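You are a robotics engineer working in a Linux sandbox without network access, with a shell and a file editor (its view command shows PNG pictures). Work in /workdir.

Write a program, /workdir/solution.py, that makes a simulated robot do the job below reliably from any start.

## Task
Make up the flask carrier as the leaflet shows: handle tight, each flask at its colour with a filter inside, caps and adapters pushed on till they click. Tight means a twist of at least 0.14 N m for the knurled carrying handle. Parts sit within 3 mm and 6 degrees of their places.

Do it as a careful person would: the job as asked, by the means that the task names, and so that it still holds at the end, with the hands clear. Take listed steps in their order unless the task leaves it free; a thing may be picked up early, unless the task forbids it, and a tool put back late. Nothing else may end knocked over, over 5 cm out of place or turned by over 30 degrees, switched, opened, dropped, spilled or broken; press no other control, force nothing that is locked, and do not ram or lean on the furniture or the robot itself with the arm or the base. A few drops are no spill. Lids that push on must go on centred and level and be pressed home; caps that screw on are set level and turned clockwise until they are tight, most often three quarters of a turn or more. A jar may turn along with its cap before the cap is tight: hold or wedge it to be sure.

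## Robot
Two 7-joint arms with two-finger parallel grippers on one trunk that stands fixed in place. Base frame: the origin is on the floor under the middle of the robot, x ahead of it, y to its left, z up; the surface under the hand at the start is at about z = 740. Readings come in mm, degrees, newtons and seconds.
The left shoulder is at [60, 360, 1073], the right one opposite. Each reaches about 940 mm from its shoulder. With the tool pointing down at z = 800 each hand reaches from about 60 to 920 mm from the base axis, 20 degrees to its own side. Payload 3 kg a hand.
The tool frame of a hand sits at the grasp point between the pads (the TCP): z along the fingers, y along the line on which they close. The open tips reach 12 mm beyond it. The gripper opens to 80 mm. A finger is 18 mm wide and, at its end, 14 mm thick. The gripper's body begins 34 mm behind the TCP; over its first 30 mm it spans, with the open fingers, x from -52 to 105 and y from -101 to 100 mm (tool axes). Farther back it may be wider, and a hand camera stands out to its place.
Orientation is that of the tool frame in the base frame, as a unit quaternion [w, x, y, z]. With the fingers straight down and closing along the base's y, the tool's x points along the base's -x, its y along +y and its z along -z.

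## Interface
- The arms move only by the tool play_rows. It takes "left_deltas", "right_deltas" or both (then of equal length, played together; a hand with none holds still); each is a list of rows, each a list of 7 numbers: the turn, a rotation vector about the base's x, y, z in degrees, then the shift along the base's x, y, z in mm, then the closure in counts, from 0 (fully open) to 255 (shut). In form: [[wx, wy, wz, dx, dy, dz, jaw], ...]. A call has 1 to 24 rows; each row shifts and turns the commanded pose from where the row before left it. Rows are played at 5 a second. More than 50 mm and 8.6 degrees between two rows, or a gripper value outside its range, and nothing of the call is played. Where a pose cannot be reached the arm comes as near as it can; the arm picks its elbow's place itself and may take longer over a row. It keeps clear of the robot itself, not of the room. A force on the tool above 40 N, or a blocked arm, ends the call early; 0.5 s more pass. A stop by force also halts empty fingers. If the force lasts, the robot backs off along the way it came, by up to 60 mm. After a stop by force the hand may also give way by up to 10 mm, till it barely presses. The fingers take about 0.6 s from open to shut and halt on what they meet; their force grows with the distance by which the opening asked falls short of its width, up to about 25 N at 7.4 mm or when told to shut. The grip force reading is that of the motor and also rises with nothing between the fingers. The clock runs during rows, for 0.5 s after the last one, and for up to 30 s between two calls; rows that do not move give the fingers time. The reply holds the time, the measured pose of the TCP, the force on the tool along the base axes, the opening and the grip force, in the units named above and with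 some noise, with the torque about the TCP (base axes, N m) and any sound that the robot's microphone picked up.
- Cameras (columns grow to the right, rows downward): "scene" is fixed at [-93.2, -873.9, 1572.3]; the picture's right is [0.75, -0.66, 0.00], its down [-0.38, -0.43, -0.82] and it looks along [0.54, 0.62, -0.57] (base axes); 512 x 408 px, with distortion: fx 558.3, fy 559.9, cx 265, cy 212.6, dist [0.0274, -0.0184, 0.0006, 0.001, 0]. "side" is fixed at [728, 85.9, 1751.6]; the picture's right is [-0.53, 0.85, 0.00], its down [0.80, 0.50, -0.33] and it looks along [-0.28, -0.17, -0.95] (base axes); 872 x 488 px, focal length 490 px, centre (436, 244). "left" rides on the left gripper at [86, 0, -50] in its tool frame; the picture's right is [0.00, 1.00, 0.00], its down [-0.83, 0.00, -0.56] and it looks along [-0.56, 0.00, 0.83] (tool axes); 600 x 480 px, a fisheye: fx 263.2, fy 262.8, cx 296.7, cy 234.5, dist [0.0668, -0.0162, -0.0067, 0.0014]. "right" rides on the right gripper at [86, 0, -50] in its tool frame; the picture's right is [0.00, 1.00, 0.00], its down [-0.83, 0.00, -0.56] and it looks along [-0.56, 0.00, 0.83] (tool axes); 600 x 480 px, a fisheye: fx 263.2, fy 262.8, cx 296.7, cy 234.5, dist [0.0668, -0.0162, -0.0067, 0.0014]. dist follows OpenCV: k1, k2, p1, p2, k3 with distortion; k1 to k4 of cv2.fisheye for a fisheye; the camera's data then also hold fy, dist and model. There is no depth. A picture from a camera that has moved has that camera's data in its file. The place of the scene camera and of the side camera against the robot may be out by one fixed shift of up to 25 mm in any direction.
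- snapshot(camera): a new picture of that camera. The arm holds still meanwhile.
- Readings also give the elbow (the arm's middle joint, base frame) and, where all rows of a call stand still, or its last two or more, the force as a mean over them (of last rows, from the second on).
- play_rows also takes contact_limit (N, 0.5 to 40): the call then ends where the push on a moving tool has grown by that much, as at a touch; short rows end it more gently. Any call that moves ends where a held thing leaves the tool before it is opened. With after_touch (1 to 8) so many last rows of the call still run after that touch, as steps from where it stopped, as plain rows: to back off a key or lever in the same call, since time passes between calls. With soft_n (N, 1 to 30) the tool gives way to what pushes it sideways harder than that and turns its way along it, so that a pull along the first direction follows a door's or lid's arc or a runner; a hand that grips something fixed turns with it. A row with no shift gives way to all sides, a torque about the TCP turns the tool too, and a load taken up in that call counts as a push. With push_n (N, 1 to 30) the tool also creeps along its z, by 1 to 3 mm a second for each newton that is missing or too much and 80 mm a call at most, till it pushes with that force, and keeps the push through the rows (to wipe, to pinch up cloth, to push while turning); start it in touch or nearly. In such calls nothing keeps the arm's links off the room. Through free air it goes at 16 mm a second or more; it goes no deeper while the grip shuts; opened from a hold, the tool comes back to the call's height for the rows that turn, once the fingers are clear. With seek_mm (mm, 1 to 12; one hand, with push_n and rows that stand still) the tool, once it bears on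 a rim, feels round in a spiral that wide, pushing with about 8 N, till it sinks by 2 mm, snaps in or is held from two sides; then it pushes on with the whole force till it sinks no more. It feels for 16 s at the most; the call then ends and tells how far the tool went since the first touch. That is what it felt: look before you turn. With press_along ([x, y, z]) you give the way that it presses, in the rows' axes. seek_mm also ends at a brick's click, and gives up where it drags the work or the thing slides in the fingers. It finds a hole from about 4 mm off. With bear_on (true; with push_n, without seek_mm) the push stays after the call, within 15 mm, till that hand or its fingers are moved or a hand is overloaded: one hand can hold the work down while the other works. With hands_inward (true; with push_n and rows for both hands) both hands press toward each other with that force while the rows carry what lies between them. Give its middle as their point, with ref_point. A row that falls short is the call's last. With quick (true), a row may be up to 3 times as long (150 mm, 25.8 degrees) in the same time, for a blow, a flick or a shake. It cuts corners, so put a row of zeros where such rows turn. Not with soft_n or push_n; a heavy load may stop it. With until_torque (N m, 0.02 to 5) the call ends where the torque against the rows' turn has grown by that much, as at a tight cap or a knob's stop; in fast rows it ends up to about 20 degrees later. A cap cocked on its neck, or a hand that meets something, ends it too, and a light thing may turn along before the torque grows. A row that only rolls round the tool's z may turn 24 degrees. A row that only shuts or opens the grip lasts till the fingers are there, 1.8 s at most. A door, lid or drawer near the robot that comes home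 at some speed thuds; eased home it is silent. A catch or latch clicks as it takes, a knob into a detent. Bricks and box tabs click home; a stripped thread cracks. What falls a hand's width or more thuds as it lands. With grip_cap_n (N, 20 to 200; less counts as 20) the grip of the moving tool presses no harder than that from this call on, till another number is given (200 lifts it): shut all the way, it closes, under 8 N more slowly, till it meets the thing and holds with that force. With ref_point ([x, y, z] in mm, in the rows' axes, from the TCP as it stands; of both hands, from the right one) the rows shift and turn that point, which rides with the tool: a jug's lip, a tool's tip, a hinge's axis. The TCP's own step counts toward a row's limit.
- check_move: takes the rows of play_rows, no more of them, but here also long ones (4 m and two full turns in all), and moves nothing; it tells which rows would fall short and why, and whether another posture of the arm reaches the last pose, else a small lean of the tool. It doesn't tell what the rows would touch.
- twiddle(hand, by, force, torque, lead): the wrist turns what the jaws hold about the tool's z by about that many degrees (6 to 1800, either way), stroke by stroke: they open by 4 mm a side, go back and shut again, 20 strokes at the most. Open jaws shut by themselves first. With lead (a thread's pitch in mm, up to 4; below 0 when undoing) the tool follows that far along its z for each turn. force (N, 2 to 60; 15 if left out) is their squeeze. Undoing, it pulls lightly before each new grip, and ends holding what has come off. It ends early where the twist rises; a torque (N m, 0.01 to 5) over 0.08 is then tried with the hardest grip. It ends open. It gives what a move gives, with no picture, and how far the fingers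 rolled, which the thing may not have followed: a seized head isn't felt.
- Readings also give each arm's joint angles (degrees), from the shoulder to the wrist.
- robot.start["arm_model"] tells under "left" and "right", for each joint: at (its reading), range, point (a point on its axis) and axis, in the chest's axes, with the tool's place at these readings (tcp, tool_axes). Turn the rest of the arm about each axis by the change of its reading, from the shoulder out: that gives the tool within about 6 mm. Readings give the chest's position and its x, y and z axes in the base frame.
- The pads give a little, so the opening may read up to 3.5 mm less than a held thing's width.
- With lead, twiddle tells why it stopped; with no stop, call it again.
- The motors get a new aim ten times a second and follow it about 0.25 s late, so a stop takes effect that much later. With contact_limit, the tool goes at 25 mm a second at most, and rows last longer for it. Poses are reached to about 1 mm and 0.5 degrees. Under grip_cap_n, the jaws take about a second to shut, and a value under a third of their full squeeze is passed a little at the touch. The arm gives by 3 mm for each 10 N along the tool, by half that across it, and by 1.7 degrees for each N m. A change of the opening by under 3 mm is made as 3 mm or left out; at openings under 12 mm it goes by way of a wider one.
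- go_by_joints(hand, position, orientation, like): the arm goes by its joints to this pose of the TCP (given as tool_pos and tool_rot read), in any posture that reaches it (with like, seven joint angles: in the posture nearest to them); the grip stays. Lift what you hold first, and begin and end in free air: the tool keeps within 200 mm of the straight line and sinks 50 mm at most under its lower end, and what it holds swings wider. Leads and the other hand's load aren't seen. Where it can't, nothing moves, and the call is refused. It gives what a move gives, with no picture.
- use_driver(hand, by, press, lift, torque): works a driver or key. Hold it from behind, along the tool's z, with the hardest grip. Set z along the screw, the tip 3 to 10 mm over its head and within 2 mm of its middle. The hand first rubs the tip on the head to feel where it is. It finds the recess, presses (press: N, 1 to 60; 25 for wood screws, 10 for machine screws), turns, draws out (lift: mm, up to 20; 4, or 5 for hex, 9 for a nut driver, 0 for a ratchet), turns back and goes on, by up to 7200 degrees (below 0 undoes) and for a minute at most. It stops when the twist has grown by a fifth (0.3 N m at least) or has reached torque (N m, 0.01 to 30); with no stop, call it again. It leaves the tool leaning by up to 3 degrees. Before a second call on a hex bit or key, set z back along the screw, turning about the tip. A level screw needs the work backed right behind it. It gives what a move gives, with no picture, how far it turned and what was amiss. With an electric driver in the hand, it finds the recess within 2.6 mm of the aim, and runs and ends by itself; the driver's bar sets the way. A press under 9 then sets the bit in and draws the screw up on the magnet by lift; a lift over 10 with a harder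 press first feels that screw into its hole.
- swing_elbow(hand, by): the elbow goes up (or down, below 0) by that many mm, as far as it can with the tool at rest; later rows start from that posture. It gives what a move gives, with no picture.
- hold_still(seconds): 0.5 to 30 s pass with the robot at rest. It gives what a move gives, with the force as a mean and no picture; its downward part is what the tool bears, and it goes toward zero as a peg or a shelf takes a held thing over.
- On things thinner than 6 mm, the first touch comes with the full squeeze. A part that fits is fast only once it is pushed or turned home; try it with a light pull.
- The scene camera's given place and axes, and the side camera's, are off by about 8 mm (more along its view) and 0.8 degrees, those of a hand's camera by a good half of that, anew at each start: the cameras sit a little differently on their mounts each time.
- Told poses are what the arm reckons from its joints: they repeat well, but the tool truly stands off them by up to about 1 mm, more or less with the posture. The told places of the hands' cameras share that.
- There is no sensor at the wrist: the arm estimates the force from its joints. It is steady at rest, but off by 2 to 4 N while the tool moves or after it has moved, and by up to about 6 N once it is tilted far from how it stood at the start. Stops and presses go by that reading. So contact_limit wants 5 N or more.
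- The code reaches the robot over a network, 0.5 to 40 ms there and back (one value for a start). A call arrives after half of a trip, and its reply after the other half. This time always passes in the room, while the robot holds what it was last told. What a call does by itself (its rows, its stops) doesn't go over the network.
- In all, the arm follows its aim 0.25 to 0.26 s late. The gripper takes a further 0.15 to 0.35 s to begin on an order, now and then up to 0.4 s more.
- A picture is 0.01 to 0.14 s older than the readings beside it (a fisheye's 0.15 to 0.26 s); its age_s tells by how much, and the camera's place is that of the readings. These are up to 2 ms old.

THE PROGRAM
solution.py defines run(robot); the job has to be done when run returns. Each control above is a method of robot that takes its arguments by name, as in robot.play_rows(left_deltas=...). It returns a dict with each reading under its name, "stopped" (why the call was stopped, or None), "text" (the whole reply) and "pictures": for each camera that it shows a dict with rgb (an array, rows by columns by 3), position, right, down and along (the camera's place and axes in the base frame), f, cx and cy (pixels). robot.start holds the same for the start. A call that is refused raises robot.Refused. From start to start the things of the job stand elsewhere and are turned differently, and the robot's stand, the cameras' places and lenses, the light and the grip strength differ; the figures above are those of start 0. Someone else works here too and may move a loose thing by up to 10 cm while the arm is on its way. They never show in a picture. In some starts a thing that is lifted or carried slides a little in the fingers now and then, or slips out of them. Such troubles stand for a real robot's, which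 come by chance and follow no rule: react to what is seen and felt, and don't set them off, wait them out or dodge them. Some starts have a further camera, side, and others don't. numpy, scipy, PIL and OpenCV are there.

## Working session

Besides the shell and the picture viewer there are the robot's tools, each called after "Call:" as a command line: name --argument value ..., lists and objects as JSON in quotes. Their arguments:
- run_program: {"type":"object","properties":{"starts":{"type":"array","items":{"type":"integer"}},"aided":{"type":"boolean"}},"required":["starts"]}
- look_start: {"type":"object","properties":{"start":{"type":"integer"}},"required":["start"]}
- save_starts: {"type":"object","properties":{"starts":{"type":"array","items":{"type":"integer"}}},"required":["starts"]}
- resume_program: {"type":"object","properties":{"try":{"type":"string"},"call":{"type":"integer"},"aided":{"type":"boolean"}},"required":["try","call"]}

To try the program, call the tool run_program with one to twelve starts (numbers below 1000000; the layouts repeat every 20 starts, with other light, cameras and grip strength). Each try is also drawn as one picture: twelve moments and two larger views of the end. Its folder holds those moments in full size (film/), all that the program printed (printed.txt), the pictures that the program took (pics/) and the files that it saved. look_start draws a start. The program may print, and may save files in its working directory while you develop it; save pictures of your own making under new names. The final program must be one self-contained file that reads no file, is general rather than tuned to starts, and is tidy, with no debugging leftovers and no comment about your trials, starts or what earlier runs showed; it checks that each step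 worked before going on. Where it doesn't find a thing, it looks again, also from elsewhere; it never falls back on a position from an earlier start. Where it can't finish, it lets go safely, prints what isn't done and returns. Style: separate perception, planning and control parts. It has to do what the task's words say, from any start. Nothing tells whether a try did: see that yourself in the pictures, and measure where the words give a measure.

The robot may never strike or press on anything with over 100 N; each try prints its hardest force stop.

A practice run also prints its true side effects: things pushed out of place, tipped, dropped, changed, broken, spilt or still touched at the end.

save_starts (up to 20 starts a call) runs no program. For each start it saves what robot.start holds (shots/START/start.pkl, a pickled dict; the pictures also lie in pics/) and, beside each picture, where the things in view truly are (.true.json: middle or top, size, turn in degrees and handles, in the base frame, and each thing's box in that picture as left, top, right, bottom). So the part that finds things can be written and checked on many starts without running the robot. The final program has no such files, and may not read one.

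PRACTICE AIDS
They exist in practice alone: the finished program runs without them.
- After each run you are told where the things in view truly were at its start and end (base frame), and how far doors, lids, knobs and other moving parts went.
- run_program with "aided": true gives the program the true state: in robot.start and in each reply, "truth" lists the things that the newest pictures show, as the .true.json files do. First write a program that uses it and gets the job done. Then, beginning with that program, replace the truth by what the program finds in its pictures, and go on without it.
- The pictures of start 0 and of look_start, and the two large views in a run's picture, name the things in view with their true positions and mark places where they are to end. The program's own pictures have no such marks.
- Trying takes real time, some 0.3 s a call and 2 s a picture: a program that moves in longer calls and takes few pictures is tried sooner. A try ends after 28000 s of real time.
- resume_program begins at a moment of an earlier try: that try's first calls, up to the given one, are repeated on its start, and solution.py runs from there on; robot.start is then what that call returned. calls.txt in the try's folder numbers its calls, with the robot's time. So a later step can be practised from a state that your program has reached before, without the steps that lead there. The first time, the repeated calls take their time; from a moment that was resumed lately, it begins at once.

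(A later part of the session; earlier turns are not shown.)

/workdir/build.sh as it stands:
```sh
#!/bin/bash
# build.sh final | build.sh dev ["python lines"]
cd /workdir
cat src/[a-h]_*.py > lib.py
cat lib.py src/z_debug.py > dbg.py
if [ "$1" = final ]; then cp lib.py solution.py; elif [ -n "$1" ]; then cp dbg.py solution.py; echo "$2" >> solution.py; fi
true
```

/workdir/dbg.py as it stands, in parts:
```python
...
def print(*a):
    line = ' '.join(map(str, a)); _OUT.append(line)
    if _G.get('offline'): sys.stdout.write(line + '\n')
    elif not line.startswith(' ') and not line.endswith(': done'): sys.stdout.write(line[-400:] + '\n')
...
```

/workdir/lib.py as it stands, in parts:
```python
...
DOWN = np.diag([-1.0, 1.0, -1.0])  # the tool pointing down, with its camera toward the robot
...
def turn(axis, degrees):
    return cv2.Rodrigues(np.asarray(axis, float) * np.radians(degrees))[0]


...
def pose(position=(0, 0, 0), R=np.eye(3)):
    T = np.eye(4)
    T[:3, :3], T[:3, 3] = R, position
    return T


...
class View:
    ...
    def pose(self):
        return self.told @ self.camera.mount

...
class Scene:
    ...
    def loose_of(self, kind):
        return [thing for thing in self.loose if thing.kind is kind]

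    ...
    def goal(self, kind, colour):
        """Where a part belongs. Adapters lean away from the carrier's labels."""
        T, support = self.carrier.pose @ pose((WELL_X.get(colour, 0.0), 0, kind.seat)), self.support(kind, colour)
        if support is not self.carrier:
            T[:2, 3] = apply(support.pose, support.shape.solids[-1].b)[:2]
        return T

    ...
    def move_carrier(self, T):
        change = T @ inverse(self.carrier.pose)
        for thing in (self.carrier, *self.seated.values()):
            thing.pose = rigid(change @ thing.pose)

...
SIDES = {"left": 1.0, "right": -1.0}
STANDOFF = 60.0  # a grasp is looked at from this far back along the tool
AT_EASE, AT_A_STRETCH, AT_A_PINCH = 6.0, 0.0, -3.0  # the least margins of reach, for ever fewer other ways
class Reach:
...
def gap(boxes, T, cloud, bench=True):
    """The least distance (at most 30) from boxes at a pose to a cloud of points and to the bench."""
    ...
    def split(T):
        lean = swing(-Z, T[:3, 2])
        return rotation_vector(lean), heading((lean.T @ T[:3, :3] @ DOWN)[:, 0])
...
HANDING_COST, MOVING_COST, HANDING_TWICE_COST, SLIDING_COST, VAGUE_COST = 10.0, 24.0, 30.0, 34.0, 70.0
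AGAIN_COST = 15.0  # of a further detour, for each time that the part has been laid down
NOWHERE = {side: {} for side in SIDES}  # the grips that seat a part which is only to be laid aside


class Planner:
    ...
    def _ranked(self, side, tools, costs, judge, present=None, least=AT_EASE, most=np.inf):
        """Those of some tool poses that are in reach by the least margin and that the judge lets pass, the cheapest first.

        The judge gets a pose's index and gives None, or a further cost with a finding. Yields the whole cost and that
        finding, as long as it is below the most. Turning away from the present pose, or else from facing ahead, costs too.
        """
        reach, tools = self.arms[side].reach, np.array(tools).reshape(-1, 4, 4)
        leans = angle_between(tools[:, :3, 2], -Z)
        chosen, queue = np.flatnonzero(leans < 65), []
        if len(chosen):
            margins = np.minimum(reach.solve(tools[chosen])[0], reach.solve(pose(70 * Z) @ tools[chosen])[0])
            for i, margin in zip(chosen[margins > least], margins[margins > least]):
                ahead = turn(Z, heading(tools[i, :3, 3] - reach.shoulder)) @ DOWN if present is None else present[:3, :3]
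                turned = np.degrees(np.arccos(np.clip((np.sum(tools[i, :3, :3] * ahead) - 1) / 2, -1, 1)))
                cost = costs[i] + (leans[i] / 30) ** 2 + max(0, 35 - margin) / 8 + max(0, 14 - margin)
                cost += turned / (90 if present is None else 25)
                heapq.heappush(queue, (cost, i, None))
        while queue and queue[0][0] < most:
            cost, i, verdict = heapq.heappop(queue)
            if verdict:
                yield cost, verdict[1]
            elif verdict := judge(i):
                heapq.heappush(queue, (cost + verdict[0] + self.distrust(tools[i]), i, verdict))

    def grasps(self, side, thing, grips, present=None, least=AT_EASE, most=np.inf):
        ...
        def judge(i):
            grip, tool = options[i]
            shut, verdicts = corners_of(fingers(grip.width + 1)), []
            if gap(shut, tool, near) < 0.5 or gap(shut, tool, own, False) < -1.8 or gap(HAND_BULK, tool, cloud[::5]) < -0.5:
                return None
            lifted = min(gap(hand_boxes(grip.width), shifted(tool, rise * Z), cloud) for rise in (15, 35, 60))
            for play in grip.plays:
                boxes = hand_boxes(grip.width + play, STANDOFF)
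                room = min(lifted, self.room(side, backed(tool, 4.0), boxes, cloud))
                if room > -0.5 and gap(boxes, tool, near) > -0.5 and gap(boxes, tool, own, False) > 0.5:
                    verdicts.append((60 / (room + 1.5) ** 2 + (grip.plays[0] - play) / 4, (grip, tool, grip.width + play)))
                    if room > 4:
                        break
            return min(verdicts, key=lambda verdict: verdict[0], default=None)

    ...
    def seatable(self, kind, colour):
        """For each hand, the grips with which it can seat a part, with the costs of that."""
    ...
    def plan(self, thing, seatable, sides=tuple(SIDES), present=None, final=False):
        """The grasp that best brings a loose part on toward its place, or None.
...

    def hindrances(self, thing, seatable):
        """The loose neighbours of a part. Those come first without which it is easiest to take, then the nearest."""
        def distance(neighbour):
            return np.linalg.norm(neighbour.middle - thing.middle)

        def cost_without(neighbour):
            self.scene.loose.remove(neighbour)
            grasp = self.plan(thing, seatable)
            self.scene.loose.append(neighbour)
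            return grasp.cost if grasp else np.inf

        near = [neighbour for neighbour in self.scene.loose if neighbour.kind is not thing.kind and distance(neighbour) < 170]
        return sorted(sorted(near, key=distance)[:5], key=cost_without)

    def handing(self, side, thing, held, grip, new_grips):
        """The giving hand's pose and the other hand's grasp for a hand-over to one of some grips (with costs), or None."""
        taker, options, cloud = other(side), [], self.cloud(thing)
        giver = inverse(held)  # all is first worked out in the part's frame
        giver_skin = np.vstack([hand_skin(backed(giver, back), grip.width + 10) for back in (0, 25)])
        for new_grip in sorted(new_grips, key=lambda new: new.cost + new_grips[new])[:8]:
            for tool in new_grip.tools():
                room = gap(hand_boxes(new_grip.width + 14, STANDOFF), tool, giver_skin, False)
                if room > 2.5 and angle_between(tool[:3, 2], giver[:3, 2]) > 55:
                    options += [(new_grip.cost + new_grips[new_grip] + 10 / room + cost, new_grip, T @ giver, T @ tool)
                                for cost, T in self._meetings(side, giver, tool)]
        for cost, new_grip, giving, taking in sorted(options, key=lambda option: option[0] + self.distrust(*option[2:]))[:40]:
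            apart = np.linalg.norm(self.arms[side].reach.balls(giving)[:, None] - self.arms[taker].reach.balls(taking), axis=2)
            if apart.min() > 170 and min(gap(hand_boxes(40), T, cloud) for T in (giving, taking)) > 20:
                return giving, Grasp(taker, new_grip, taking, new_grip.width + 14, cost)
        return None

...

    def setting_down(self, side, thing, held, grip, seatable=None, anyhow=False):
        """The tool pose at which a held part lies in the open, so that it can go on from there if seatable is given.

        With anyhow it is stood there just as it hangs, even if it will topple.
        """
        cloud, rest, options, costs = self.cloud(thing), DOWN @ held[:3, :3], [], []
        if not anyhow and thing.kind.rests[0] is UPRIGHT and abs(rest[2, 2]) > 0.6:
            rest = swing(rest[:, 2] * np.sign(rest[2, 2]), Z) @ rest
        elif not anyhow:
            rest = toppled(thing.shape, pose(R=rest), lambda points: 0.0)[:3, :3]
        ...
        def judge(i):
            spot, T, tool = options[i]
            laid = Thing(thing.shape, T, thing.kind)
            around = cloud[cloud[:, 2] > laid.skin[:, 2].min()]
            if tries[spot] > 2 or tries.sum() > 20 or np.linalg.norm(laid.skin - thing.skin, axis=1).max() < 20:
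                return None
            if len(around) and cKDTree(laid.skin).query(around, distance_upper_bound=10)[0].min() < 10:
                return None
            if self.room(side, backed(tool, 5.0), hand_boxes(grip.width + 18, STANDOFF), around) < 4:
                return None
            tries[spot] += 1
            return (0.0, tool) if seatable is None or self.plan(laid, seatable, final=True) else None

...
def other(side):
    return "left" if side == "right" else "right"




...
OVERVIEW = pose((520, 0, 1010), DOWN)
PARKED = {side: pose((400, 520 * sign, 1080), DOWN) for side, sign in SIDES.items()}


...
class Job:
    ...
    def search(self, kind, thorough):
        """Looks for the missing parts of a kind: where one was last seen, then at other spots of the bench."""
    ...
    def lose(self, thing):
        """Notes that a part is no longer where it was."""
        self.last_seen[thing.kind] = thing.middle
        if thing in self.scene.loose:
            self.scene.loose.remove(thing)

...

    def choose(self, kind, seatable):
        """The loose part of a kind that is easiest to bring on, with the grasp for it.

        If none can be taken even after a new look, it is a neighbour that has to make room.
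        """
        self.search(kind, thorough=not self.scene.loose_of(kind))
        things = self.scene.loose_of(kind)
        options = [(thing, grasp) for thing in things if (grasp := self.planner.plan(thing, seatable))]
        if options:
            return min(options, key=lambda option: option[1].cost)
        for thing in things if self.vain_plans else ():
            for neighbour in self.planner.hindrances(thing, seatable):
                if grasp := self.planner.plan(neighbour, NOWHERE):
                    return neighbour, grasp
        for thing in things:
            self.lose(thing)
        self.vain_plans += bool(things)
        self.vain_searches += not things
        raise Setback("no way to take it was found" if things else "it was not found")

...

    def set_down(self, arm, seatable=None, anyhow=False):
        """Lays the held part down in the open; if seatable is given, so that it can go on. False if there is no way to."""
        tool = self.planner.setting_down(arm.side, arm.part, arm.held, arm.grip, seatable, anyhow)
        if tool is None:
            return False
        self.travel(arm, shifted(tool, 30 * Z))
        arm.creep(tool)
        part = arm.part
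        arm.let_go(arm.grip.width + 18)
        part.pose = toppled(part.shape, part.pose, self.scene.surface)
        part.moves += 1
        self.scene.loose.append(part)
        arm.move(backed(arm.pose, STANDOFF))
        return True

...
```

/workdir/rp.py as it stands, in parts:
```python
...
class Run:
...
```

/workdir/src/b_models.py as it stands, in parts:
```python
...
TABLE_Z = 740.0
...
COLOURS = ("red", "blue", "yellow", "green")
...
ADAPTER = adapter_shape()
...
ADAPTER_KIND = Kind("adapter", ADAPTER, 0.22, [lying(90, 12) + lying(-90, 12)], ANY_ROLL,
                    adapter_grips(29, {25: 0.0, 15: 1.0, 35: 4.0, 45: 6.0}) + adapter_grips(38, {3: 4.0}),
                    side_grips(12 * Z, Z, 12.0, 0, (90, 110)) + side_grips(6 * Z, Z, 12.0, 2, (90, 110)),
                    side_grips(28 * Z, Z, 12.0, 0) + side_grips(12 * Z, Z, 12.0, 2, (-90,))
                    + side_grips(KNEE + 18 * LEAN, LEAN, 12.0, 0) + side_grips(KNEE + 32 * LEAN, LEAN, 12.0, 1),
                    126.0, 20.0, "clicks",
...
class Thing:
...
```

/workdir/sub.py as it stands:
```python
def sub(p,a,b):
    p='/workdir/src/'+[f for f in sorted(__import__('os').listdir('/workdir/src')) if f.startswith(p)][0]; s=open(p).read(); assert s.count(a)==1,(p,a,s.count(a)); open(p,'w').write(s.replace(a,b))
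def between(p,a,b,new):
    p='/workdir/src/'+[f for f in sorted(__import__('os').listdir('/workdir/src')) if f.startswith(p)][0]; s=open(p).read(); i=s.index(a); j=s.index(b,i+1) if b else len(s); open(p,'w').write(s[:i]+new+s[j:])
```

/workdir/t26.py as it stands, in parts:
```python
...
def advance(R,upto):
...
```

```bash
cd /workdir; cat > e2.py <<'EOF'
from sub import *
between('e_','''    def hindrances(self, thing, seatable):''','''    def handing(self''','''    def making_room(self, thing, seatable, most):
        """A loose neighbour without which a part's grasp costs no more than the most, and a grasp to lay it aside; or None.

        Of those that help alike, it is the nearest.
        """
        def distance(neighbour):
            return np.linalg.norm(neighbour.middle - thing.middle)

        def cost_without(neighbour):
            self.scene.loose.remove(neighbour)
            grasp = self.plan(thing, seatable)
            self.scene.loose.append(neighbour)
            return grasp.cost if grasp else np.inf

        near = [neighbour for neighbour in self.scene.loose if neighbour.kind is not thing.kind and distance(neighbour) < 170]
        costs = {neighbour: cost_without(neighbour) for neighbour in sorted(near, key=distance)[:5]}
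        for neighbour in sorted(costs, key=costs.get):
            if costs[neighbour] <= most and (grasp := self.plan(neighbour, NOWHERE)):
                return neighbour, grasp
        return None

''')
sub('e_','''AGAIN_COST = 15.0  # of a further detour, for each time that the part has been laid down
NOWHERE = {side: {} for side in SIDES}  # the grips that seat a part which is only to be laid aside
''','''AGAIN_COST = 15.0  # of a further detour, for each time that the part has been laid down
HEMMED_IN_COST = 50.0  # a grasp that costs more is made easier, if it can be, by laying a neighbour aside
NOWHERE = {side: {} for side in SIDES}  # in place of the seating grips, for a part that is only to be laid aside
''')
sub('e_','''    def setting_down(self, side, thing, held, grip, seatable=None, anyhow=False):
        """The tool pose at which a held part lies in the open, so that it can go on from there if seatable is given.''',
'''    def setting_down(self, side, thing, held, grip, seatable, anyhow=False):
        """The tool pose at which a held part lies in the open, so that it can go on from there to its seat, or None.''')
sub('e_','if seatable is None or self.plan(laid','if seatable is NOWHERE or self.plan(laid')
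sub('e_','if room > -0.5 and gap(boxes, tool, near) > -0.5 and','if room > -0.5 and gap(boxes, tool, cloud) > -0.5 and')
sub('g_','def set_down(self, arm, seatable=None, anyhow=False):','def set_down(self, arm, seatable=NOWHERE, anyhow=False):')
between('g_','''    def choose(self, kind, seatable):''','''        for thing in things:
            self.lose(thing)''','''    def choose(self, kind, seatable):
        """The loose part of a kind that is easiest to bring on, or else a neighbour that hems one in, with the grasp for it.

        Where no grasp at all is found, the parts are first sought anew.
        """
        self.search(kind, thorough=not self.scene.loose_of(kind))
        things = self.scene.loose_of(kind)
        options = [(thing, grasp) for thing in things if (grasp := self.planner.plan(thing, seatable))]
        cost = min((grasp.cost for _, grasp in options), default=np.inf)
        if cost > HEMMED_IN_COST and (options or self.vain_plans):
            for thing in things:
                if option := self.planner.making_room(thing, seatable, cost - 10):
                    return option
        if options:
            return min(options, key=lambda option: option[1].cost)
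''')
EOF
python3 e2.py; ./build.sh; time python3 mock.py 0:1 -1,2 031_start205;  python3 mock.py 0:1 0,3 028_start112; python3 mock.py 0:1 2 031_start218; python3 mock.py 0:17 -1 031_start205
```

```text
== 031_start205 seed 2: OK t 121 cpu 32
 handle
  t0 >> handle: no way to take it was found
  t16 took [ 741. -162.  789.] right 70 [ 0. 23. 70.] cost 28
  t28 set down [ 605. -357.  748.]
  t54 slid [-32. 160.   0.] to [772. -27. 751.]
  t74 took [772. -27. 751.] right 90 [ 0.  0. 85.] cost 19
  t91 took [568. -43. 987.] left 0 [  0.   0. 132.] cost 1
== 031_start205 seed -1: OK t 121 cpu 32
 handle
  t0 >> handle: no way to take it was found
  t16 took [ 741. -162.  789.] right 70 [ 0. 23. 70.] cost 28
  t28 set down [ 605. -357.  748.]
  t54 slid [-32. 160.   0.] to [772. -27. 751.]
  t74 took [772. -27. 751.] right 90 [ 0.  0. 85.] cost 19
  t91 took [568. -43. 987.] left 0 [  0.   0. 132.] cost 1
== 028_start112 seed 0: OK t 88 cpu 20
 handle
  t12 took [ 743. -162.  789.] right 70 [ 0. 23. 70.] cost 28
  t23 set down [ 612. -368.  748.]
  t37 took [ 762. -163.  777.] right 110 [ 0.  0. 60.] cost 20
  t58 took [569. -49. 994.] left 0 [  0.   0. 132.] cost 1
== 028_start112 seed 3: OK t 82 cpu 28
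 handle
  t12 took [ 681. -162.  789.] right 70 [ 0. 23. 70.] cost 28
  t23 set down [ 572. -428.  748.]
  t36 took [ 710. -156.  776.] right 110 [ 0.  0. 60.] cost 19
  t54 took [592. -49. 985.] left 0 [  0.   0. 132.] cost 1
== 031_start218 seed 2: OK t 92 cpu 36
 handle
  t0 >> handle: no way to take it was found
  t19 took [ 692. -212.  789.] right 70 [ 0. 23. 70.] cost 28
  t30 set down [ 526. -478.  748.]
  t43 took [ 719. -228.  771.] right 90 [ 0.  0. 60.] cost 18
  t61 took [546. -43. 977.] left 0 [  0.   0. 132.] cost 1
== 031_start205 seed -1: OK t 687 cpu 89
 handle
  t0 >> handle: no way to take it was found
  t16 took [ 741. -162.  789.] right 70 [ 0. 23. 70.] cost 28
  t28 set down [ 605. -357.  748.]
  t54 slid [-32. 160.   0.] to [772. -27. 751.]
  t74 took [772. -27. 751.] right 90 [ 0.  0. 85.] cost 19
  t91 took [568. -43. 987.] left 0 [  0.   0. 132.] cost 1
 filter at green
  t338 took [ 677. -289.  750.] right 0 [ 0.  0. 18.] cost 26
  t349 set down [635. -47. 747.]
  t365 took [635. -47. 747.] left 0 [ 0.  0. 18.] cost 2
 adapter at green
  t623 took [ 741. -246.  789.] right 25 [ 0.  0. 44.] cost 30
  t632 set down [ 585. -357.  748.]
  t643 took [ 585. -357.  748.] right 90 [ 0.  0. 12.] cost 27
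  t661 took [ 599.    6. 1003.] left -3 [ 0.  0. 50.] cost 13
real	0m33.255s
user	1m4.034s
sys	0m1.460s
```

```bash
cd /workdir; ./build.sh dev "pass"; python3 unused.py | head -4
```

```text
unused ['run', '__init__', '__init__', '__init__', '__init__', '__init__', '__init__', '__init__', '__init__', '__init__', '__init__', '__init__', '__init__', '__init__']
attrs stored only []
outline {'eye', 'streaks', 'spacing'}
[]
```

Call:
run_program --starts '[225,245,210,212]'

```text
start 225: the program ran to its end; ended at 1471 s after 1015 calls; force stops 0; side effects: none; picture: runs/032_start225/film.png
truly, at the start (base frame, mm): flask carrier middle [662.0, 105.0, 758.0], turned 24.0 degrees; red-taped flask middle [754.0, 337.0, 799.0], turned -88.0 degrees; white filter insert middle [545.0, -169.0, 753.0], turned -90.0 degrees; blue-taped flask middle [688.0, 336.0, 799.0], turned -88.0 degrees; white filter insert middle [545.0, -240.0, 753.0], turned -90.0 degrees; yellow-taped flask middle [757.0, 253.0, 799.0], turned -88.0 degrees; white filter insert middle [598.0, -208.0, 753.0], turned 180.0 degrees; green-taped flask middle [691.0, 252.0, 799.0], turned -88.0 degrees; white filter insert middle [677.0, -289.0, 751.0], turned -30.0 degrees; knurled carrying handle middle [798.0, -188.0, 751.0], turned -19.0 degrees; brown rubber cap middle [550.0, 332.0, 769.0], turned -88.0 degrees; angled steel adapter middle [680.0, -163.0, 790.0], turned -90.0 degrees; brown rubber cap middle [553.0, 248.0, 769.0], turned -88.0 degrees; angled steel adapter middle [680.0, -247.0, 790.0], turned -90.0 degrees; brown rubber cap middle [618.0, 334.0, 769.0], turned -88.0 degrees; angled steel adapter middle [742.0, -163.0, 790.0], turned -90.0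 degrees
truly, at the end (base frame, mm): flask carrier middle [662.0, 105.0, 758.0], turned 24.0 degrees; red-taped flask middle [563.0, 61.0, 801.0], turned -109.0 degrees; white filter insert middle [617.0, 84.0, 854.0], turned -51.0 degrees; blue-taped flask middle [618.0, 84.0, 801.0], turned -109.0 degrees; white filter insert middle [563.0, 61.0, 854.0], turned -63.0 degrees; yellow-taped flask middle [705.0, 124.0, 801.0], turned 164.0 degrees; white filter insert middle [705.0, 123.0, 854.0], turned 86.0 degrees; green-taped flask middle [760.0, 148.0, 801.0], turned -109.0 degrees; white filter insert middle [760.0, 148.0, 854.0], turned -54.0 degrees; knurled carrying handle middle [662.0, 105.0, 834.0], turned 2.0 degrees; brown rubber cap middle [760.0, 148.0, 863.0], turned -109.0 degrees; angled steel adapter middle [610.0, 101.0, 911.0], turned 24.0 degrees; brown rubber cap middle [705.0, 124.0, 863.0], turned 148.0 degrees; angled steel adapter middle [556.0, 78.0, 911.0], turned 24.0 degrees; brown rubber cap middle [563.0, 61.0, 863.0], turned -109.0 degrees; angled steel adapter middle [753.0, 164.0, 911.0], turned 26.0 degrees
adapter at yellow: it has shifted in the hand
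adapter at yellow: it is turned by -4 degrees
The carrier is made up.

start 245: the program ran to its end; ended at 1423 s after 1011 calls; force stops 0; side effects: none; picture: runs/032_start245/film.png
truly, at the start (base frame, mm): flask carrier middle [662.0, 105.0, 758.0], turned 24.0 degrees; red-taped flask middle [754.0, 337.0, 799.0], turned -88.0 degrees; white filter insert middle [545.0, -169.0, 753.0], turned -90.0 degrees; blue-taped flask middle [688.0, 335.0, 799.0], turned -88.0 degrees; white filter insert middle [545.0, -241.0, 753.0], turned -90.0 degrees; yellow-taped flask middle [757.0, 253.0, 799.0], turned -88.0 degrees; white filter insert middle [598.0, -208.0, 753.0], turned 180.0 degrees; green-taped flask middle [691.0, 251.0, 799.0], turned -88.0 degrees; white filter insert middle [677.0, -290.0, 751.0], turned -30.0 degrees; knurled carrying handle middle [797.0, -189.0, 751.0], turned -19.0 degrees; brown rubber cap middle [551.0, 332.0, 769.0], turned -88.0 degrees; angled steel adapter middle [680.0, -163.0, 790.0], turned -90.0 degrees; brown rubber cap middle [553.0, 248.0, 769.0], turned -88.0 degrees; angled steel adapter middle [680.0, -247.0, 790.0], turned -90.0 degrees; brown rubber cap middle [619.0, 333.0, 769.0], turned -88.0 degrees; angled steel adapter middle [742.0, -163.0, 790.0], turned -90.0 degrees
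truly, at the end (base frame, mm): flask carrier middle [662.0, 104.0, 758.0], turned 24.0 degrees; red-taped flask middle [564.0, 60.0, 801.0], turned -78.0 degrees; white filter insert middle [618.0, 85.0, 854.0], turned -51.0 degrees; blue-taped flask middle [618.0, 86.0, 801.0], turned -109.0 degrees; white filter insert middle [563.0, 60.0, 854.0], turned -67.0 degrees; yellow-taped flask middle [706.0, 123.0, 801.0], turned 123.0 degrees; white filter insert middle [706.0, 124.0, 854.0], turned 84.0 degrees; green-taped flask middle [761.0, 148.0, 801.0], turned -109.0 degrees; white filter insert middle [761.0, 148.0, 854.0], turned -129.0 degrees; knurled carrying handle middle [662.0, 104.0, 834.0], turned -80.0 degrees; brown rubber cap middle [618.0, 86.0, 863.0], turned -110.0 degrees; angled steel adapter middle [556.0, 76.0, 911.0], turned 24.0 degrees; brown rubber cap middle [564.0, 60.0, 863.0], turned -96.0 degrees; angled steel adapter middle [698.0, 139.0, 911.0], turned 28.0 degrees; brown rubber cap middle [706.0, 123.0, 863.0], turned 131.0 degrees; angled steel adapter middle [754.0, 164.0, 911.0], turned 25.0 degrees
red flask at red: the part slipped out of the hand
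yellow flask at yellow: the part slipped out of the hand
adapter at red: the part slipped out of the hand
The carrier is made up.

start 210: the program ran to its end; ended at 1173 s after 825 calls; force stops 0; side effects: none; picture: runs/032_start210/film.png
truly, at the start (base frame, mm): flask carrier middle [463.0, 44.0, 758.0], turned 143.0 degrees; red-taped flask middle [647.0, 343.0, 793.0], turned -67.0 degrees; white filter insert middle [345.0, -169.0, 753.0], turned -90.0 degrees; blue-taped flask middle [486.0, 342.0, 799.0], turned -90.0 degrees; white filter insert middle [345.0, -241.0, 753.0], turned -90.0 degrees; yellow-taped flask middle [552.0, 258.0, 799.0], turned -90.0 degrees; white filter insert middle [336.0, -293.0, 750.0], turned 104.0 degrees; green-taped flask middle [486.0, 258.0, 799.0], turned -90.0 degrees; white filter insert middle [407.0, -190.0, 753.0], turned 1.0 degrees; knurled carrying handle middle [562.0, -205.0, 824.0], turned -90.0 degrees; brown rubber cap middle [348.0, 376.0, 769.0], turned -114.0 degrees; angled steel adapter middle [480.0, -163.0, 790.0], turned -90.0 degrees; brown rubber cap middle [301.0, 214.0, 766.0], turned 139.0 degrees; angled steel adapter middle [480.0, -247.0, 790.0], turned -90.0 degrees; brown rubber cap middle [422.0, 394.0, 767.0], turned 93.0 degrees; angled steel adapter middle [542.0, -163.0, 790.0], turned -90.0 degrees
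truly, at the end (base frame, mm): flask carrier middle [463.0, 44.0, 758.0], turned 143.0 degrees; red-taped flask middle [549.0, -23.0, 801.0], turned -150.0 degrees; white filter insert middle [549.0, -23.0, 854.0], turned -38.0 degrees; blue-taped flask middle [501.0, 14.0, 801.0], turned -127.0 degrees; white filter insert middle [426.0, 73.0, 854.0], turned -99.0 degrees; yellow-taped flask middle [425.0, 72.0, 801.0], turned -142.0 degrees; white filter insert middle [501.0, 14.0, 854.0], turned 6.0 degrees; green-taped flask middle [377.0, 109.0, 801.0], turned -112.0 degrees; white filter insert middle [377.0, 109.0, 854.0], turned -5.0 degrees; knurled carrying handle middle [463.0, 44.0, 834.0], turned -53.0 degrees; brown rubber cap middle [377.0, 109.0, 863.0], turned -152.0 degrees; angled steel adapter middle [538.0, -37.0, 911.0], turned 143.0 degrees; brown rubber cap middle [501.0, 14.0, 863.0], turned 162.0 degrees; angled steel adapter middle [490.0, -1.0, 911.0], turned 143.0 degrees; brown rubber cap middle [425.0, 72.0, 863.0], turned 56.0 degrees; angled steel adapter middle [414.0, 58.0, 911.0], turned 143.0 degrees
cap at green: no clear way for the right hand
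cap at green: no clear way for the right hand
cap at green: no clear way for the right hand
cap at green: no clear way for the right hand
The carrier is made up.

start 212: the program ran to its end; ended at 1206 s after 874 calls; force stops 0; side effects: none; picture: runs/032_start212/film.png
truly, at the start (base frame, mm): flask carrier middle [652.0, 40.0, 758.0], turned -88.0 degrees; red-taped flask middle [752.0, 321.0, 799.0], turned -92.0 degrees; white filter insert middle [545.0, -169.0, 753.0], turned -90.0 degrees; blue-taped flask middle [686.0, 324.0, 799.0], turned -92.0 degrees; white filter insert middle [545.0, -240.0, 753.0], turned -90.0 degrees; yellow-taped flask middle [748.0, 237.0, 799.0], turned -92.0 degrees; white filter insert middle [552.0, -289.0, 751.0], turned -109.0 degrees; green-taped flask middle [682.0, 240.0, 799.0], turned -92.0 degrees; white filter insert middle [609.0, -142.0, 753.0], turned -103.0 degrees; knurled carrying handle middle [762.0, -205.0, 824.0], turned -90.0 degrees; brown rubber cap middle [548.0, 329.0, 769.0], turned -92.0 degrees; angled steel adapter middle [680.0, -163.0, 790.0], turned -90.0 degrees; brown rubber cap middle [499.0, 233.0, 767.0], turned 119.0 degrees; angled steel adapter middle [680.0, -247.0, 790.0], turned -90.0 degrees; brown rubber cap middle [616.0, 327.0, 769.0], turned -92.0 degrees; angled steel adapter middle [742.0, -163.0, 790.0], turned -90.0 degrees
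truly, at the end (base frame, mm): flask carrier middle [652.0, 40.0, 758.0], turned -88.0 degrees; red-taped flask middle [649.0, 148.0, 801.0], turned -134.0 degrees; white filter insert middle [649.0, 148.0, 854.0], turned -88.0 degrees; blue-taped flask middle [652.0, 88.0, 801.0], turned -136.0 degrees; white filter insert middle [654.0, -9.0, 854.0], turned -84.0 degrees; yellow-taped flask middle [654.0, -9.0, 801.0], turned -31.0 degrees; white filter insert middle [656.0, -69.0, 854.0], turned -130.0 degrees; green-taped flask middle [656.0, -69.0, 801.0], turned -103.0 degrees; white filter insert middle [652.0, 88.0, 854.0], turned -179.0 degrees; knurled carrying handle middle [652.0, 40.0, 834.0], turned -74.0 degrees; brown rubber cap middle [649.0, 148.0, 863.0], turned -120.0 degrees; angled steel adapter middle [674.0, -69.0, 911.0], turned -90.0 degrees; brown rubber cap middle [654.0, -9.0, 863.0], turned 136.0 degrees; angled steel adapter middle [667.0, 149.0, 911.0], turned -88.0 degrees; brown rubber cap middle [652.0, 88.0, 863.0], turned -135.0 degrees; angled steel adapter middle [669.0, 89.0, 911.0], turned -88.0 degrees
cap at yellow: it has shifted in the hand
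The carrier is made up.
```

```bash
cd /workdir; for s in 225 245; do sed -n '/state 0/,/state 4/p' runs/032_start$s/debug.txt | cut -c1-170 | head -36; done; grep -n "cap at green" -A4 runs/032_start210/debug.txt | cut -c1-330 | head -70; grep "seated adapter" runs/032_start245/debug.txt | cut -c1-120
```

```text
   #58 t83 == state 0: handle
   #58 t83 choose 16.6s right tilt 70 pt [ 0. 23. 70.] depth 0 open 30.0 yaw 0 lean 21 cost 28.5
   #63 t112 confirm True q 0.55 at [ 741.8 -162.3  789. ] tilt 4.2
   #66 t114 confirm True q 0.62 at [ 742.1 -162.4  789.3] tilt 4.0
   #74 t124 took w 11.8 F 27.6 right tilt 70 pt [ 0. 13. 60.] depth 0 open 30.0 yaw -0 lean 21 cost 28.0
   #81 t139 set_down True 0.3s at [705.1 -47.8 748. ] tilt 64.7
   #81 t139 == state 1: handle
   #81 t139 choose 3.4s right tilt 15 pt [  0.   0. 132.] depth 0.0 open 1.0 yaw -10 lean 15 cost 38.9
   #88 t151 confirm True q 0.32 at [ 795.7 -187.7  753.1] tilt 88.5
   #92 t161 [play_rows] stopped=stopped in row 4 (right hand): the force on the tool changed by as much as was asked; the commanded pose now lies on the row's line, as fa
   #96 t168 slid [16. 48. -0.] of [-40. 200.   0.]
   #96 t168 == state 2: handle
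   #103 t178 discover handle 1/1 3s
   #103 t178 choose 5.3s right tilt 70 pt [  0.   0. 132.] depth 4 open 47.5 yaw 95 lean 16 cost 34.3
   #109 t189 confirm True q 0.44 at [ 784.2 -172.1  751.2] tilt 86.6
   #117 t200 took w 29.1 F 27.6 right tilt 70 pt [  0.   0. 132.] depth 7.5 open 47.5 yaw 94 lean 19 cost 35.3
   #119 t202 held q 0.62 moved [-0.1 -1.4 -0. ] at [ 785.5 -172.   804.9] tilt 86.9
   #119 t202 show None
   #119 t202 hand_over False 0.1s
   #124 t214 set_down True 1.1s at [595.2 -46.7 751.1] tilt 86.4
   #124 t214 == state 3: handle
   #124 t214 choose 0.8s right tilt 90 pt [ 0.  0. 85.] depth 4 open 27.5 yaw -178 lean 4 cost 15.8
   #132 t233 confirm True q 0.47 at [595.8 -41.8 751.3] tilt 86.2
   #140 t243 took w 8.8 F 28.2 right tilt 90 pt [ 0.  0. 85.] depth 4 open 27.5 yaw -179 lean 4 cost 14.1
   #142 t245 held q 0.60 moved [-0.3 -0.2 -0.2] at [595.7 -41.7 805. ] tilt 86.3
   #149 t255 held q 0.53 moved [-0.   0.  -0.1] at [569.5 -42.9 987.9] tilt 57.2
   #152 t257 held q 0.49 moved [-0.1 -0.1 -0.2] at [569.7 -43.  988. ] tilt 57.0
   #152 t257 show left tilt 0 pt [  0.   0. 132.] depth 0.0 open 43.5 yaw -63 lean 57 cost 0.8
   #160 t267 took w 29.4 F 28.3 left tilt 0 pt [  0.   0. 132.] depth 0.0 open 43.5 yaw -63 lean 57 cost 0.8
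   #164 t270 held q 0.47 moved [0.  0.1 0.2] at [569.6 -43.1 987.9] tilt 57.1
   #165 t272 hand_over True 1.2s
   #165 t272 == state 4: handle
   #58 t84 == state 0: handle
   #58 t84 choose 18.3s right tilt 70 pt [ 0. 23. 70.] depth 0 open 30.0 yaw 1 lean 21 cost 28.5
   #63 t116 confirm True q 0.53 at [ 742.6 -162.1  789. ] tilt 4.3
   #66 t117 confirm True q 0.62 at [ 743.  -162.1  789.2] tilt 4.2
   #74 t127 took w 11.8 F 24.3 right tilt 70 pt [ 0. 13. 60.] depth 0 open 30.0 yaw -1 lean 21 cost 28.1
   #80 t140 set_down True 0.3s at [ 605.8 -357.7  748. ] tilt 64.7
   #80 t140 == state 1: handle
   #80 t140 choose 2.7s right tilt 15 pt [  0.   0. 132.] depth 0.0 open 1.0 yaw -10 lean 15 cost 38.8
   #87 t153 confirm True q 0.41 at [ 796.4 -187.4  753.3] tilt 88.4
   #91 t162 [play_rows] stopped=stopped in row 3 (right hand): the force on the tool changed by as much as was asked; the commanded pose now lies on the row's line, as fa
   #98 t176 slid [  8. 120.  -0.] of [-32. 160.   0.]
   #98 t176 == state 2: handle
   #105 t184 discover handle 1/1 3s
   #105 t184 choose 3.7s right tilt 90 pt [ 0.  0. 85.] depth 7.5 open 21.5 yaw 74 lean 20 cost 22.4
   #111 t192 confirm True q 0.51 at [817.1 -84.6 751.2] tilt 86.5
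   #119 t203 took w 9.0 F 23.8 right tilt 90 pt [ 0.  0. 85.] depth 7.5 open 16.5 yaw 76 lean 20 cost 23.7
   #121 t205 held q 0.36 moved [ 0.4 -0.1  0.1] at [817.7 -85.3 804.6] tilt 85.8
   #128 t214 held q 0.42 moved [ 0.3 -0.3  0.1] at [567.7 -42.6 986.7] tilt 57.1
   #131 t216 held q 0.39 moved [ 0.2 -0.1  0.1] at [567.7 -42.7 986.5] tilt 57.2
   #131 t216 show left tilt 0 pt [  0.   0. 132.] depth 0.0 open 43.5 yaw -54 lean 57 cost 0.8
   #139 t226 took w 29.4 F 24.1 left tilt 0 pt [  0.   0. 132.] depth 0.0 open 43.5 yaw -54 lean 57 cost 0.8
   #143 t229 held q 0.45 moved [2.  0.5 0.1] at [567.  -41.3 985.1] tilt 57.5
   #144 t231 hand_over True 1.3s
   #144 t231 == state 3: handle
   #149 t238 held q 0.68 moved [-0.3  0.2  0. ] at [662.4 105.1 892.6] tilt 0.4
   #149 t238 carrier True q 0.69 yaw 24.3 at [662.1 104.7 758. ] tilt 0.0
   #151 t241 held q 0.66 moved [0.  0.1 0.2] at [661.9 104.9 860.1] tilt 0.3
   #151 t241 carrier True q 0.52 yaw 24.2 at [662.  104.8 758. ] tilt 0.0
   #161 t252 lower 5.5 False 912.5:-0 910.3:0 908.4:-1 906.2:-0 904.6:-0 902.5:0 899.7:3 899.7:6 899.8:4 F [-6.1  1.2  3.8]
   #163 t355 [twiddle] stopped=the twist at the wrist rose to the torque asked for heard=None
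   #168 t360 twist 0.33
   #177 t369 twist 0.19
   #179 t383 [twiddle] stopped=the twist at the wrist rose to the torque asked for heard=None
   #184 t388 twist 0.06
   #188 t392 twist 0.38
   #192 t396 seated handle 2.3 q 0.54 dz 0.1  at [661.8 105.8 833.8] tilt 0.1
165:   #537 t813 == state 12: cap at green
166-   #537 t813 choose 0.1s right tilt 12 pt [ 0.  0. 42.] depth 0.0 open 41.0 yaw 75 lean 12 cost 4.4
167-   #541 t822 [go_by_joints] [-12.0, -33.5, -11.2, 141.7, -6.6, 71.5, -19.3] [399.9, -520.1, 1130.0]
168:cap at green: no clear way for the right hand
169:   #542 t823 == state 13: cap at green
170-   #542 t823 choose 0.1s right tilt 12 pt [ 0.  0. 42.] depth 0.0 open 41.0 yaw 45 lean 12 cost 4.7
171-   #544 t827 [go_by_joints] [-12.0, -33.6, -11.1, 141.7, -6.5, 71.4, -19.4] [399.9, -520.0, 1130.1]
172:cap at green: no clear way for the right hand
173:   #545 t828 == state 14: cap at green
174-   #545 t828 choose 0.1s right tilt 25 pt [ 0.  0. 43.] depth 0.0 open 41.0 yaw 60 lean 25 cost 4.7
175-   #547 t833 [go_by_joints] [-12.0, -33.6, -11.1, 141.7, -6.5, 71.4, -19.4] [399.9, -520.0, 1130.1]
176:cap at green: no clear way for the right hand
177:   #548 t833 == state 15: cap at green
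178-   #548 t833 choose 0.1s right tilt 25 pt [ 0.  0. 43.] depth 0.0 open 41.0 yaw 90 lean 25 cost 5.1
179-   #550 t838 [go_by_joints] [-12.0, -33.6, -11.1, 141.7, -6.5, 71.4, -19.4] [399.9, -520.0, 1130.1]
180:cap at green: no clear way for the right hand
181:   #551 t839 == state 16: cap at green
182-   #551 t839 choose 0.1s left tilt -25 pt [ 0.  0. 43.] depth 0.0 open 41.0 yaw -0 lean 25 cost 5.1
183-   #557 t847 confirm True q 0.58 at [347.9 375.9 768.3] tilt 0.4
184-   #565 t856 took w 20.1 F 7.2 left tilt -25 pt [ 0.  0. 43.] depth 0.0 open 41.0 yaw -0 lean 25 cost 4.8
185-   #569 t862 held q 0.39 moved [0.  0.  0.1] at [376.2 108.6 928.7] tilt 0.3
   #782 t1158 seated adapter 2.6 q 0.58 dz 0.2  at [555.   77.3 910.2] tilt 0.1
   #827 t1215 seated adapter 2.7 q 0.59 dz 0.4  at [609.9 102.4 910.5] tilt 0.2
   #902 t1303 seated adapter 2.2 q 0.47 dz 0.3  at [698.8 139.8 910.3] tilt 0.1
   #908 t1308 seated adapter 2.0 q 0.45 dz 0.7  at [698.8 140.1 910.7] tilt 0.0
   #985 t1404 seated adapter 2.6 q 0.56 dz 0.2  at [754.3 165.8 910.2] tilt 0.1
   #991 t1408 seated adapter 2.5 q 0.54 dz 0.4  at [556.3  77.  910.4] tilt 0.1
   #997 t1411 seated adapter 2.4 q 0.54 dz 0.4  at [610.8 102.2 910.3] tilt 0.2
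   #1003 t1415 seated adapter 2.2 q 0.49 dz 0.7  at [698.5 139.6 910.6] tilt 0.3
   #1009 t1419 seated adapter 2.5 q 0.56 dz 0.6  at [753.6 166.  910.7] tilt 0.2
```

```bash
cd /workdir; (timeout 2400 python3 mock.py 0:17 -1 > m0.txt 2>&1 &) ; echo started
```

```text
started
```

```bash
cd /workdir; cat > e2.py <<'EOF'
from sub import *
sub('g_','''PARKED = {side: pose((400, 520 * sign, 1080), DOWN) for side, sign in SIDES.items()}
''','')
sub('e_','''STANDOFF = 60.0''','''PARKED = {side: pose((400, 520 * sign, 1080), DOWN) for side, sign in SIDES.items()}
STANDOFF = 60.0''')
sub('e_','''        chosen, queue = np.flatnonzero(leans < 65), []
''','''        from_other_hand = np.linalg.norm((tools - PARKED[other(side)])[:, :2, 3], axis=1)
        chosen, queue = np.flatnonzero((leans < 65) & (from_other_hand > 230)), []
''')
EOF
python3 e2.py; ./build.sh; sleep 540; cat m0.txt | cut -c1-120
```

```text
== 031_start200 seed -1: OK t 615 cpu 82
 adapter at yellow
  t469 took [ 582. -342.  748.] right 90 [ 0. 23. 70.] cost 33
  t470 !!! adapter hits fixture 16 [ 606. -348.  759.]
  t480 set down [494. -97. 748.]
  t490 took [494. -97. 748.] right 90 [ 0.  0. 12.] cost 18
  t506 took [ 510.   -6. 1007.] left 25 [ 0.  0. 44.] cost 4
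 adapter at green
  t544 took [ 676. -324.  747.] right -90 [ 0.  0. 12.] cost 35
  t555 set down [474. -97. 748.]
  t569 took [474. -97. 748.] right 90 [ 0.  0. 12.] cost 17
  t588 took [ 510.   -6. 1007.] left 25 [ 0.  0. 44.] cost 4
== 031_start201 seed -1: OK t 702 cpu 112
 adapter at blue
  t438 took [ 530. -401.  754.] right -90 [ 0. 23. 70.] cost 34
  t448 set down [ 471. -358.  754.]
  t459 took [ 471. -358.  754.] right 90 [ 0.  0. 12.] cost 24
  t479 took [ 512.   -1. 1007.] left -25 [ 0.  0. 44.] cost 10
 adapter at yellow
  t517 took [ 605. -264.  750.] right -90 [ 0. 23. 70.] cost 35
  t526 set down [ 461. -208.  748.]
  t537 took [ 461. -208.  748.] right 90 [ 0.  0. 12.] cost 18
  t560 took [ 513.    3. 1008.] left -15 [ 0.  0. 43.] cost 10
 adapter at green
  t608 slid [  0. -40.   0.] to [ 655. -475.  748.]
  t626 took [ 655. -475.  748.] right -90 [ 0.  0. 28.] cost 31
  t636 set down [ 461. -198.  748.]
  t653 took [ 461. -198.  748.] left 90 [ 0.  0. 12.] cost 18
  t674 took [ 485.    6. 1028.] right 25 [ 0.  0. 44.] cost 5
== 030_start122 seed -1: OK t 662 cpu 86
 adapter at yellow
  t503 slid [16. 40.  0.] to [ 740. -183.  748.]
  t524 took [ 740. -183.  748.] right 90 [ 0.  0. 12.] cost 20
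  t544 took [ 590.    3. 1016.] left -3 [ 0.  0. 50.] cost 15
 adapter at green
  t594 slid [ 16. -32.   0.] to [ 794. -410.  748.]
  t611 took [ 794. -410.  748.] right 90 [ 0.  0. 12.] cost 32
  t634 took [ 590.    3. 1016.] left -3 [ 0.  0. 50.] cost 21
== 031_start203 seed -1: OK t 576 cpu 72
 adapter at green
  t501 slid [  0. -40.   0.] to [ 599. -386.  748.]
  t522 took [ 599. -386.  748.] right 90 [ 0.  0. 12.] cost 17
  t539 took [ 510.   -6. 1007.] left 25 [ 0.  0. 44.] cost 6
== 030_start124 seed -1: OK t 552 cpu 63
 adapter at green
  t488 took [ 664. -307.  750.] right 90 [ 0. 13. 60.] cost 29
  t496 set down [ 492. -369.  748.]
  t506 took [ 492. -369.  748.] right 90 [ 0.  0. 12.] cost 18
  t525 took [ 513.    3. 1008.] left -15 [ 0.  0. 43.] cost 11
== 031_start205 seed -1: OK t 687 cpu 91
 handle
  t0 >> handle: no way to take it was found
  t16 took [ 741. -162.  789.] right 70 [ 0. 23. 70.] cost 28
  t28 set down [ 605. -357.  748.]
  t54 slid [-32. 160.   0.] to [772. -27. 751.]
  t74 took [772. -27. 751.] right 90 [ 0.  0. 85.] cost 19
  t91 took [568. -43. 987.] left 0 [  0.   0. 132.] cost 1
 filter at green
  t338 took [ 677. -289.  750.] right 0 [ 0.  0. 18.] cost 26
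  t349 set down [635. -47. 747.]
  t365 took [635. -47. 747.] left 0 [ 0.  0. 18.] cost 2
 adapter at green
  t623 took [ 741. -246.  789.] right 25 [ 0.  0. 44.] cost 30
  t632 set down [ 585. -357.  748.]
  t643 took [ 585. -357.  748.] right 90 [ 0.  0. 12.] cost 27
  t661 took [ 599.    6. 1003.] left -3 [ 0.  0. 50.] cost 13
== 031_start206 seed -1: OK t 619 cpu 92
 adapter at yellow
  t471 slid [ 0. 48.  0.] to [ 558. -226.  748.]
  t491 took [ 558. -226.  748.] right 90 [ 0.  0. 12.] cost 17
  t508 took [ 510.   -6. 1007.] left 25 [ 0.  0. 44.] cost 4
 adapter at green
  t556 slid [  0. -32.   0.] to [ 658. -488.  748.]
  t574 took [ 658. -488.  748.] right 90 [ 0.  0. 12.] cost 17
  t593 took [ 514.   -6. 1011.] left 25 [ 0.  0. 44.] cost 3
== 031_start207 seed -1: OK t 580 cpu 100
 adapter at green
  t517 slid [ 56. -96.   0.] to [ 738. -250.  748.]
  t537 took [ 738. -250.  748.] right 90 [ 0.  0. 12.] cost 17
  t554 took [ 510.   -6. 1007.] left 25 [ 0.  0. 44.] cost 4
== 031_start208 seed -1: OK t 614 cpu 82
 yellow flask at yellow
  t102 took [753. 257. 800.] left -12 [  0.   0. 108.] cost 18
  t109 !!! reach left -3.1598287825850937 [ 684.  -41. 1029.]
 adapter at green
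  t518 slid [  48. -216.    0.] to [ 827. -373.  748.]
  t536 took [ 827. -373.  748.] right 90 [ 0.  0. 12.] cost 33
  t546 set down [576. -59. 748.]
  t562 took [576. -59. 748.] left 90 [ 0.  0. 12.] cost 22
  t585 took [ 585.   14. 1016.] right 25 [ 0.  0. 44.] cost 6
== 031_start209 seed -1: OK t 581 cpu 77
 adapter at green
  t496 slid [  0. -48.   0.] to [ 577. -372.  748.]
  t514 took [ 577. -372.  748.] right -90 [ 0.  0. 28.] cost 31
  t523 set down [ 440. -414.  748.]
  t535 took [ 440. -414.  748.] right 90 [ 0.  0. 12.] cost 19
  t554 took [ 516.    5. 1013.] left -15 [ 0.  0. 43.] cost 13
== 028_start110 seed -1: OK t 545 cpu 74
 cap at green
  t356 unwind right
  t356 >> cap at green: no clear way for the right hand
  t357 unwind right
  t358 >> cap at green: no clear way for the right hand
  t359 unwind right
  t360 >> cap at green: no clear way for the right hand
  t371 took [349. 375. 768.] left -25 [ 0.  0. 43.] cost 5
== 028_start112 seed -1: OK t 561 cpu 69
 adapter at green
  t498 took [ 681. -162.  789.] right 70 [ 0. 13. 60.] cost 36
  t515 took [ 624.  -16. 1021.] left 90 [ 0.  0. 12.] cost 1
  t536 took [ 608.    1. 1011.] right 3 [ 0.  0. 50.] cost 9
```

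```bash
cd /workdir; cat > t57.py <<'EOF'
from rp import *
from t26 import advance
from multiprocessing import Pool
def one(a):
    name,x,y=a; R=Run(name); j=advance(R,13); sc=j.scene; k=ADAPTER_KIND; out=[]
    sc.loose=[]
    for yaw in range(0,360,15):
        sc.move_carrier(pose((x,y,TABLE_Z),turn(Z,yaw)))
        if cKDTree(sc.leaflet.skin).query(sc.carrier.skin)[0].min()<15: continue
        res=[]
        for col in COLOURS:
            seat=j.planner.seatable(k,col); res.append('/'.join(f"{min(d.values()):.0f}" if d else '-' for d in seat.values()))
            sc.seated[k,col]=Thing(ADAPTER,sc.goal(k,col),k)
        for col in COLOURS: del sc.seated[k,col]
        if any(r=='-/-' or min(float(v) for v in r.split('/') if v!='-')>18 for r in res): out.append(f'{x} {y} yaw {yaw}: {res}')
    return f'{name} {x} {y} leaflet {sc.leaflet.pose[:2,3].round()}\n'+'\n'.join(out)
if __name__=='__main__':
    cv2.setNumThreads(1)
    with Pool(2) as p:
        for s in p.imap_unordered(one,[('031_start205',680,105),('031_start208',680,0),('030_start122',680,-70),('028_start110',440,0),('028_start110',440,90),('031_start217',620,120)]): print(s,flush=True)
EOF
while pgrep -f mock.py >/dev/null; do sleep 5; done; tail -n +112 m0.txt | grep -v " took\|set down" | cut -c1-120; timeout 300 python3 t57.py
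```

```text
== 030_start111 seed -1: OK t 711 cpu 144
 adapter at blue
 adapter at yellow
  t523 slid [  8. -40.   0.] to [ 646. -488.  748.]
 adapter at green
  t640 slid [-104.   32.    0.] to [ 531. -213.  748.]
== 030_start113 seed -1: OK t 591 cpu 99
 adapter at green
  t499 slid [ 56. -88.   0.] to [ 789. -327.  748.]
  t533 !!! reach left -4.024078014030341 [ 475. -285. 1080.]
== 031_start214 seed -1: OK t 611 cpu 82
 adapter at green
  t526 slid [ 40. -56.   0.] to [ 781. -318.  748.]
== 030_start135 seed -1: OK t 608 cpu 69
 adapter at green
== 030_start116 seed -1: OK t 646 cpu 119
 adapter at yellow
  t489 slid [ 16. 232.   0.] to [729.  -7. 748.]
== 031_start217 seed -1: OK t 652 cpu 123
 adapter at red
 adapter at yellow
 adapter at green
  t588 slid [-104.   24.    0.] to [ 569. -104.  748.]
== 031_start218 seed -1: OK t 595 cpu 70
 adapter at green
== 031_start219 seed -1: OK t 626 cpu 135
 adapter at blue
  t425 !!! reach right -4.227963126984218 [ 557. -351. 1080.]
 adapter at yellow
  t475 slid [  0. -40.   0.] to [ 694. -384.  748.]
 adapter at green
  t559 slid [-160.   48.    0.] to [ 561. -139.  748.]
031_start205 680 105 leaflet [850.  20.]

031_start208 680 0 leaflet [869. -31.]
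680 0 yaw 15: ['1/1', '3/2', '10/5', '-/-']
680 0 yaw 30: ['1/1', '4/3', '6/11', '-/-']
680 0 yaw 150: ['-/-', '11/6', '3/4', '2/3']
680 0 yaw 165: ['-/-', '5/10', '2/3', '2/2']
030_start122 680 -70 leaflet [871. -77.]
680 -70 yaw 30: ['1/1', '6/3', '-/4', '-/-']
680 -70 yaw 45: ['3/1', '9/2', '-/5', '-/-']
680 -70 yaw 180: ['21/-', '5/5', '2/2', '2/2']
028_start110 440 0 leaflet [685.  63.]

028_start110 440 90 leaflet [685.  63.]

031_start217 620 120 leaflet [864.  48.]
```

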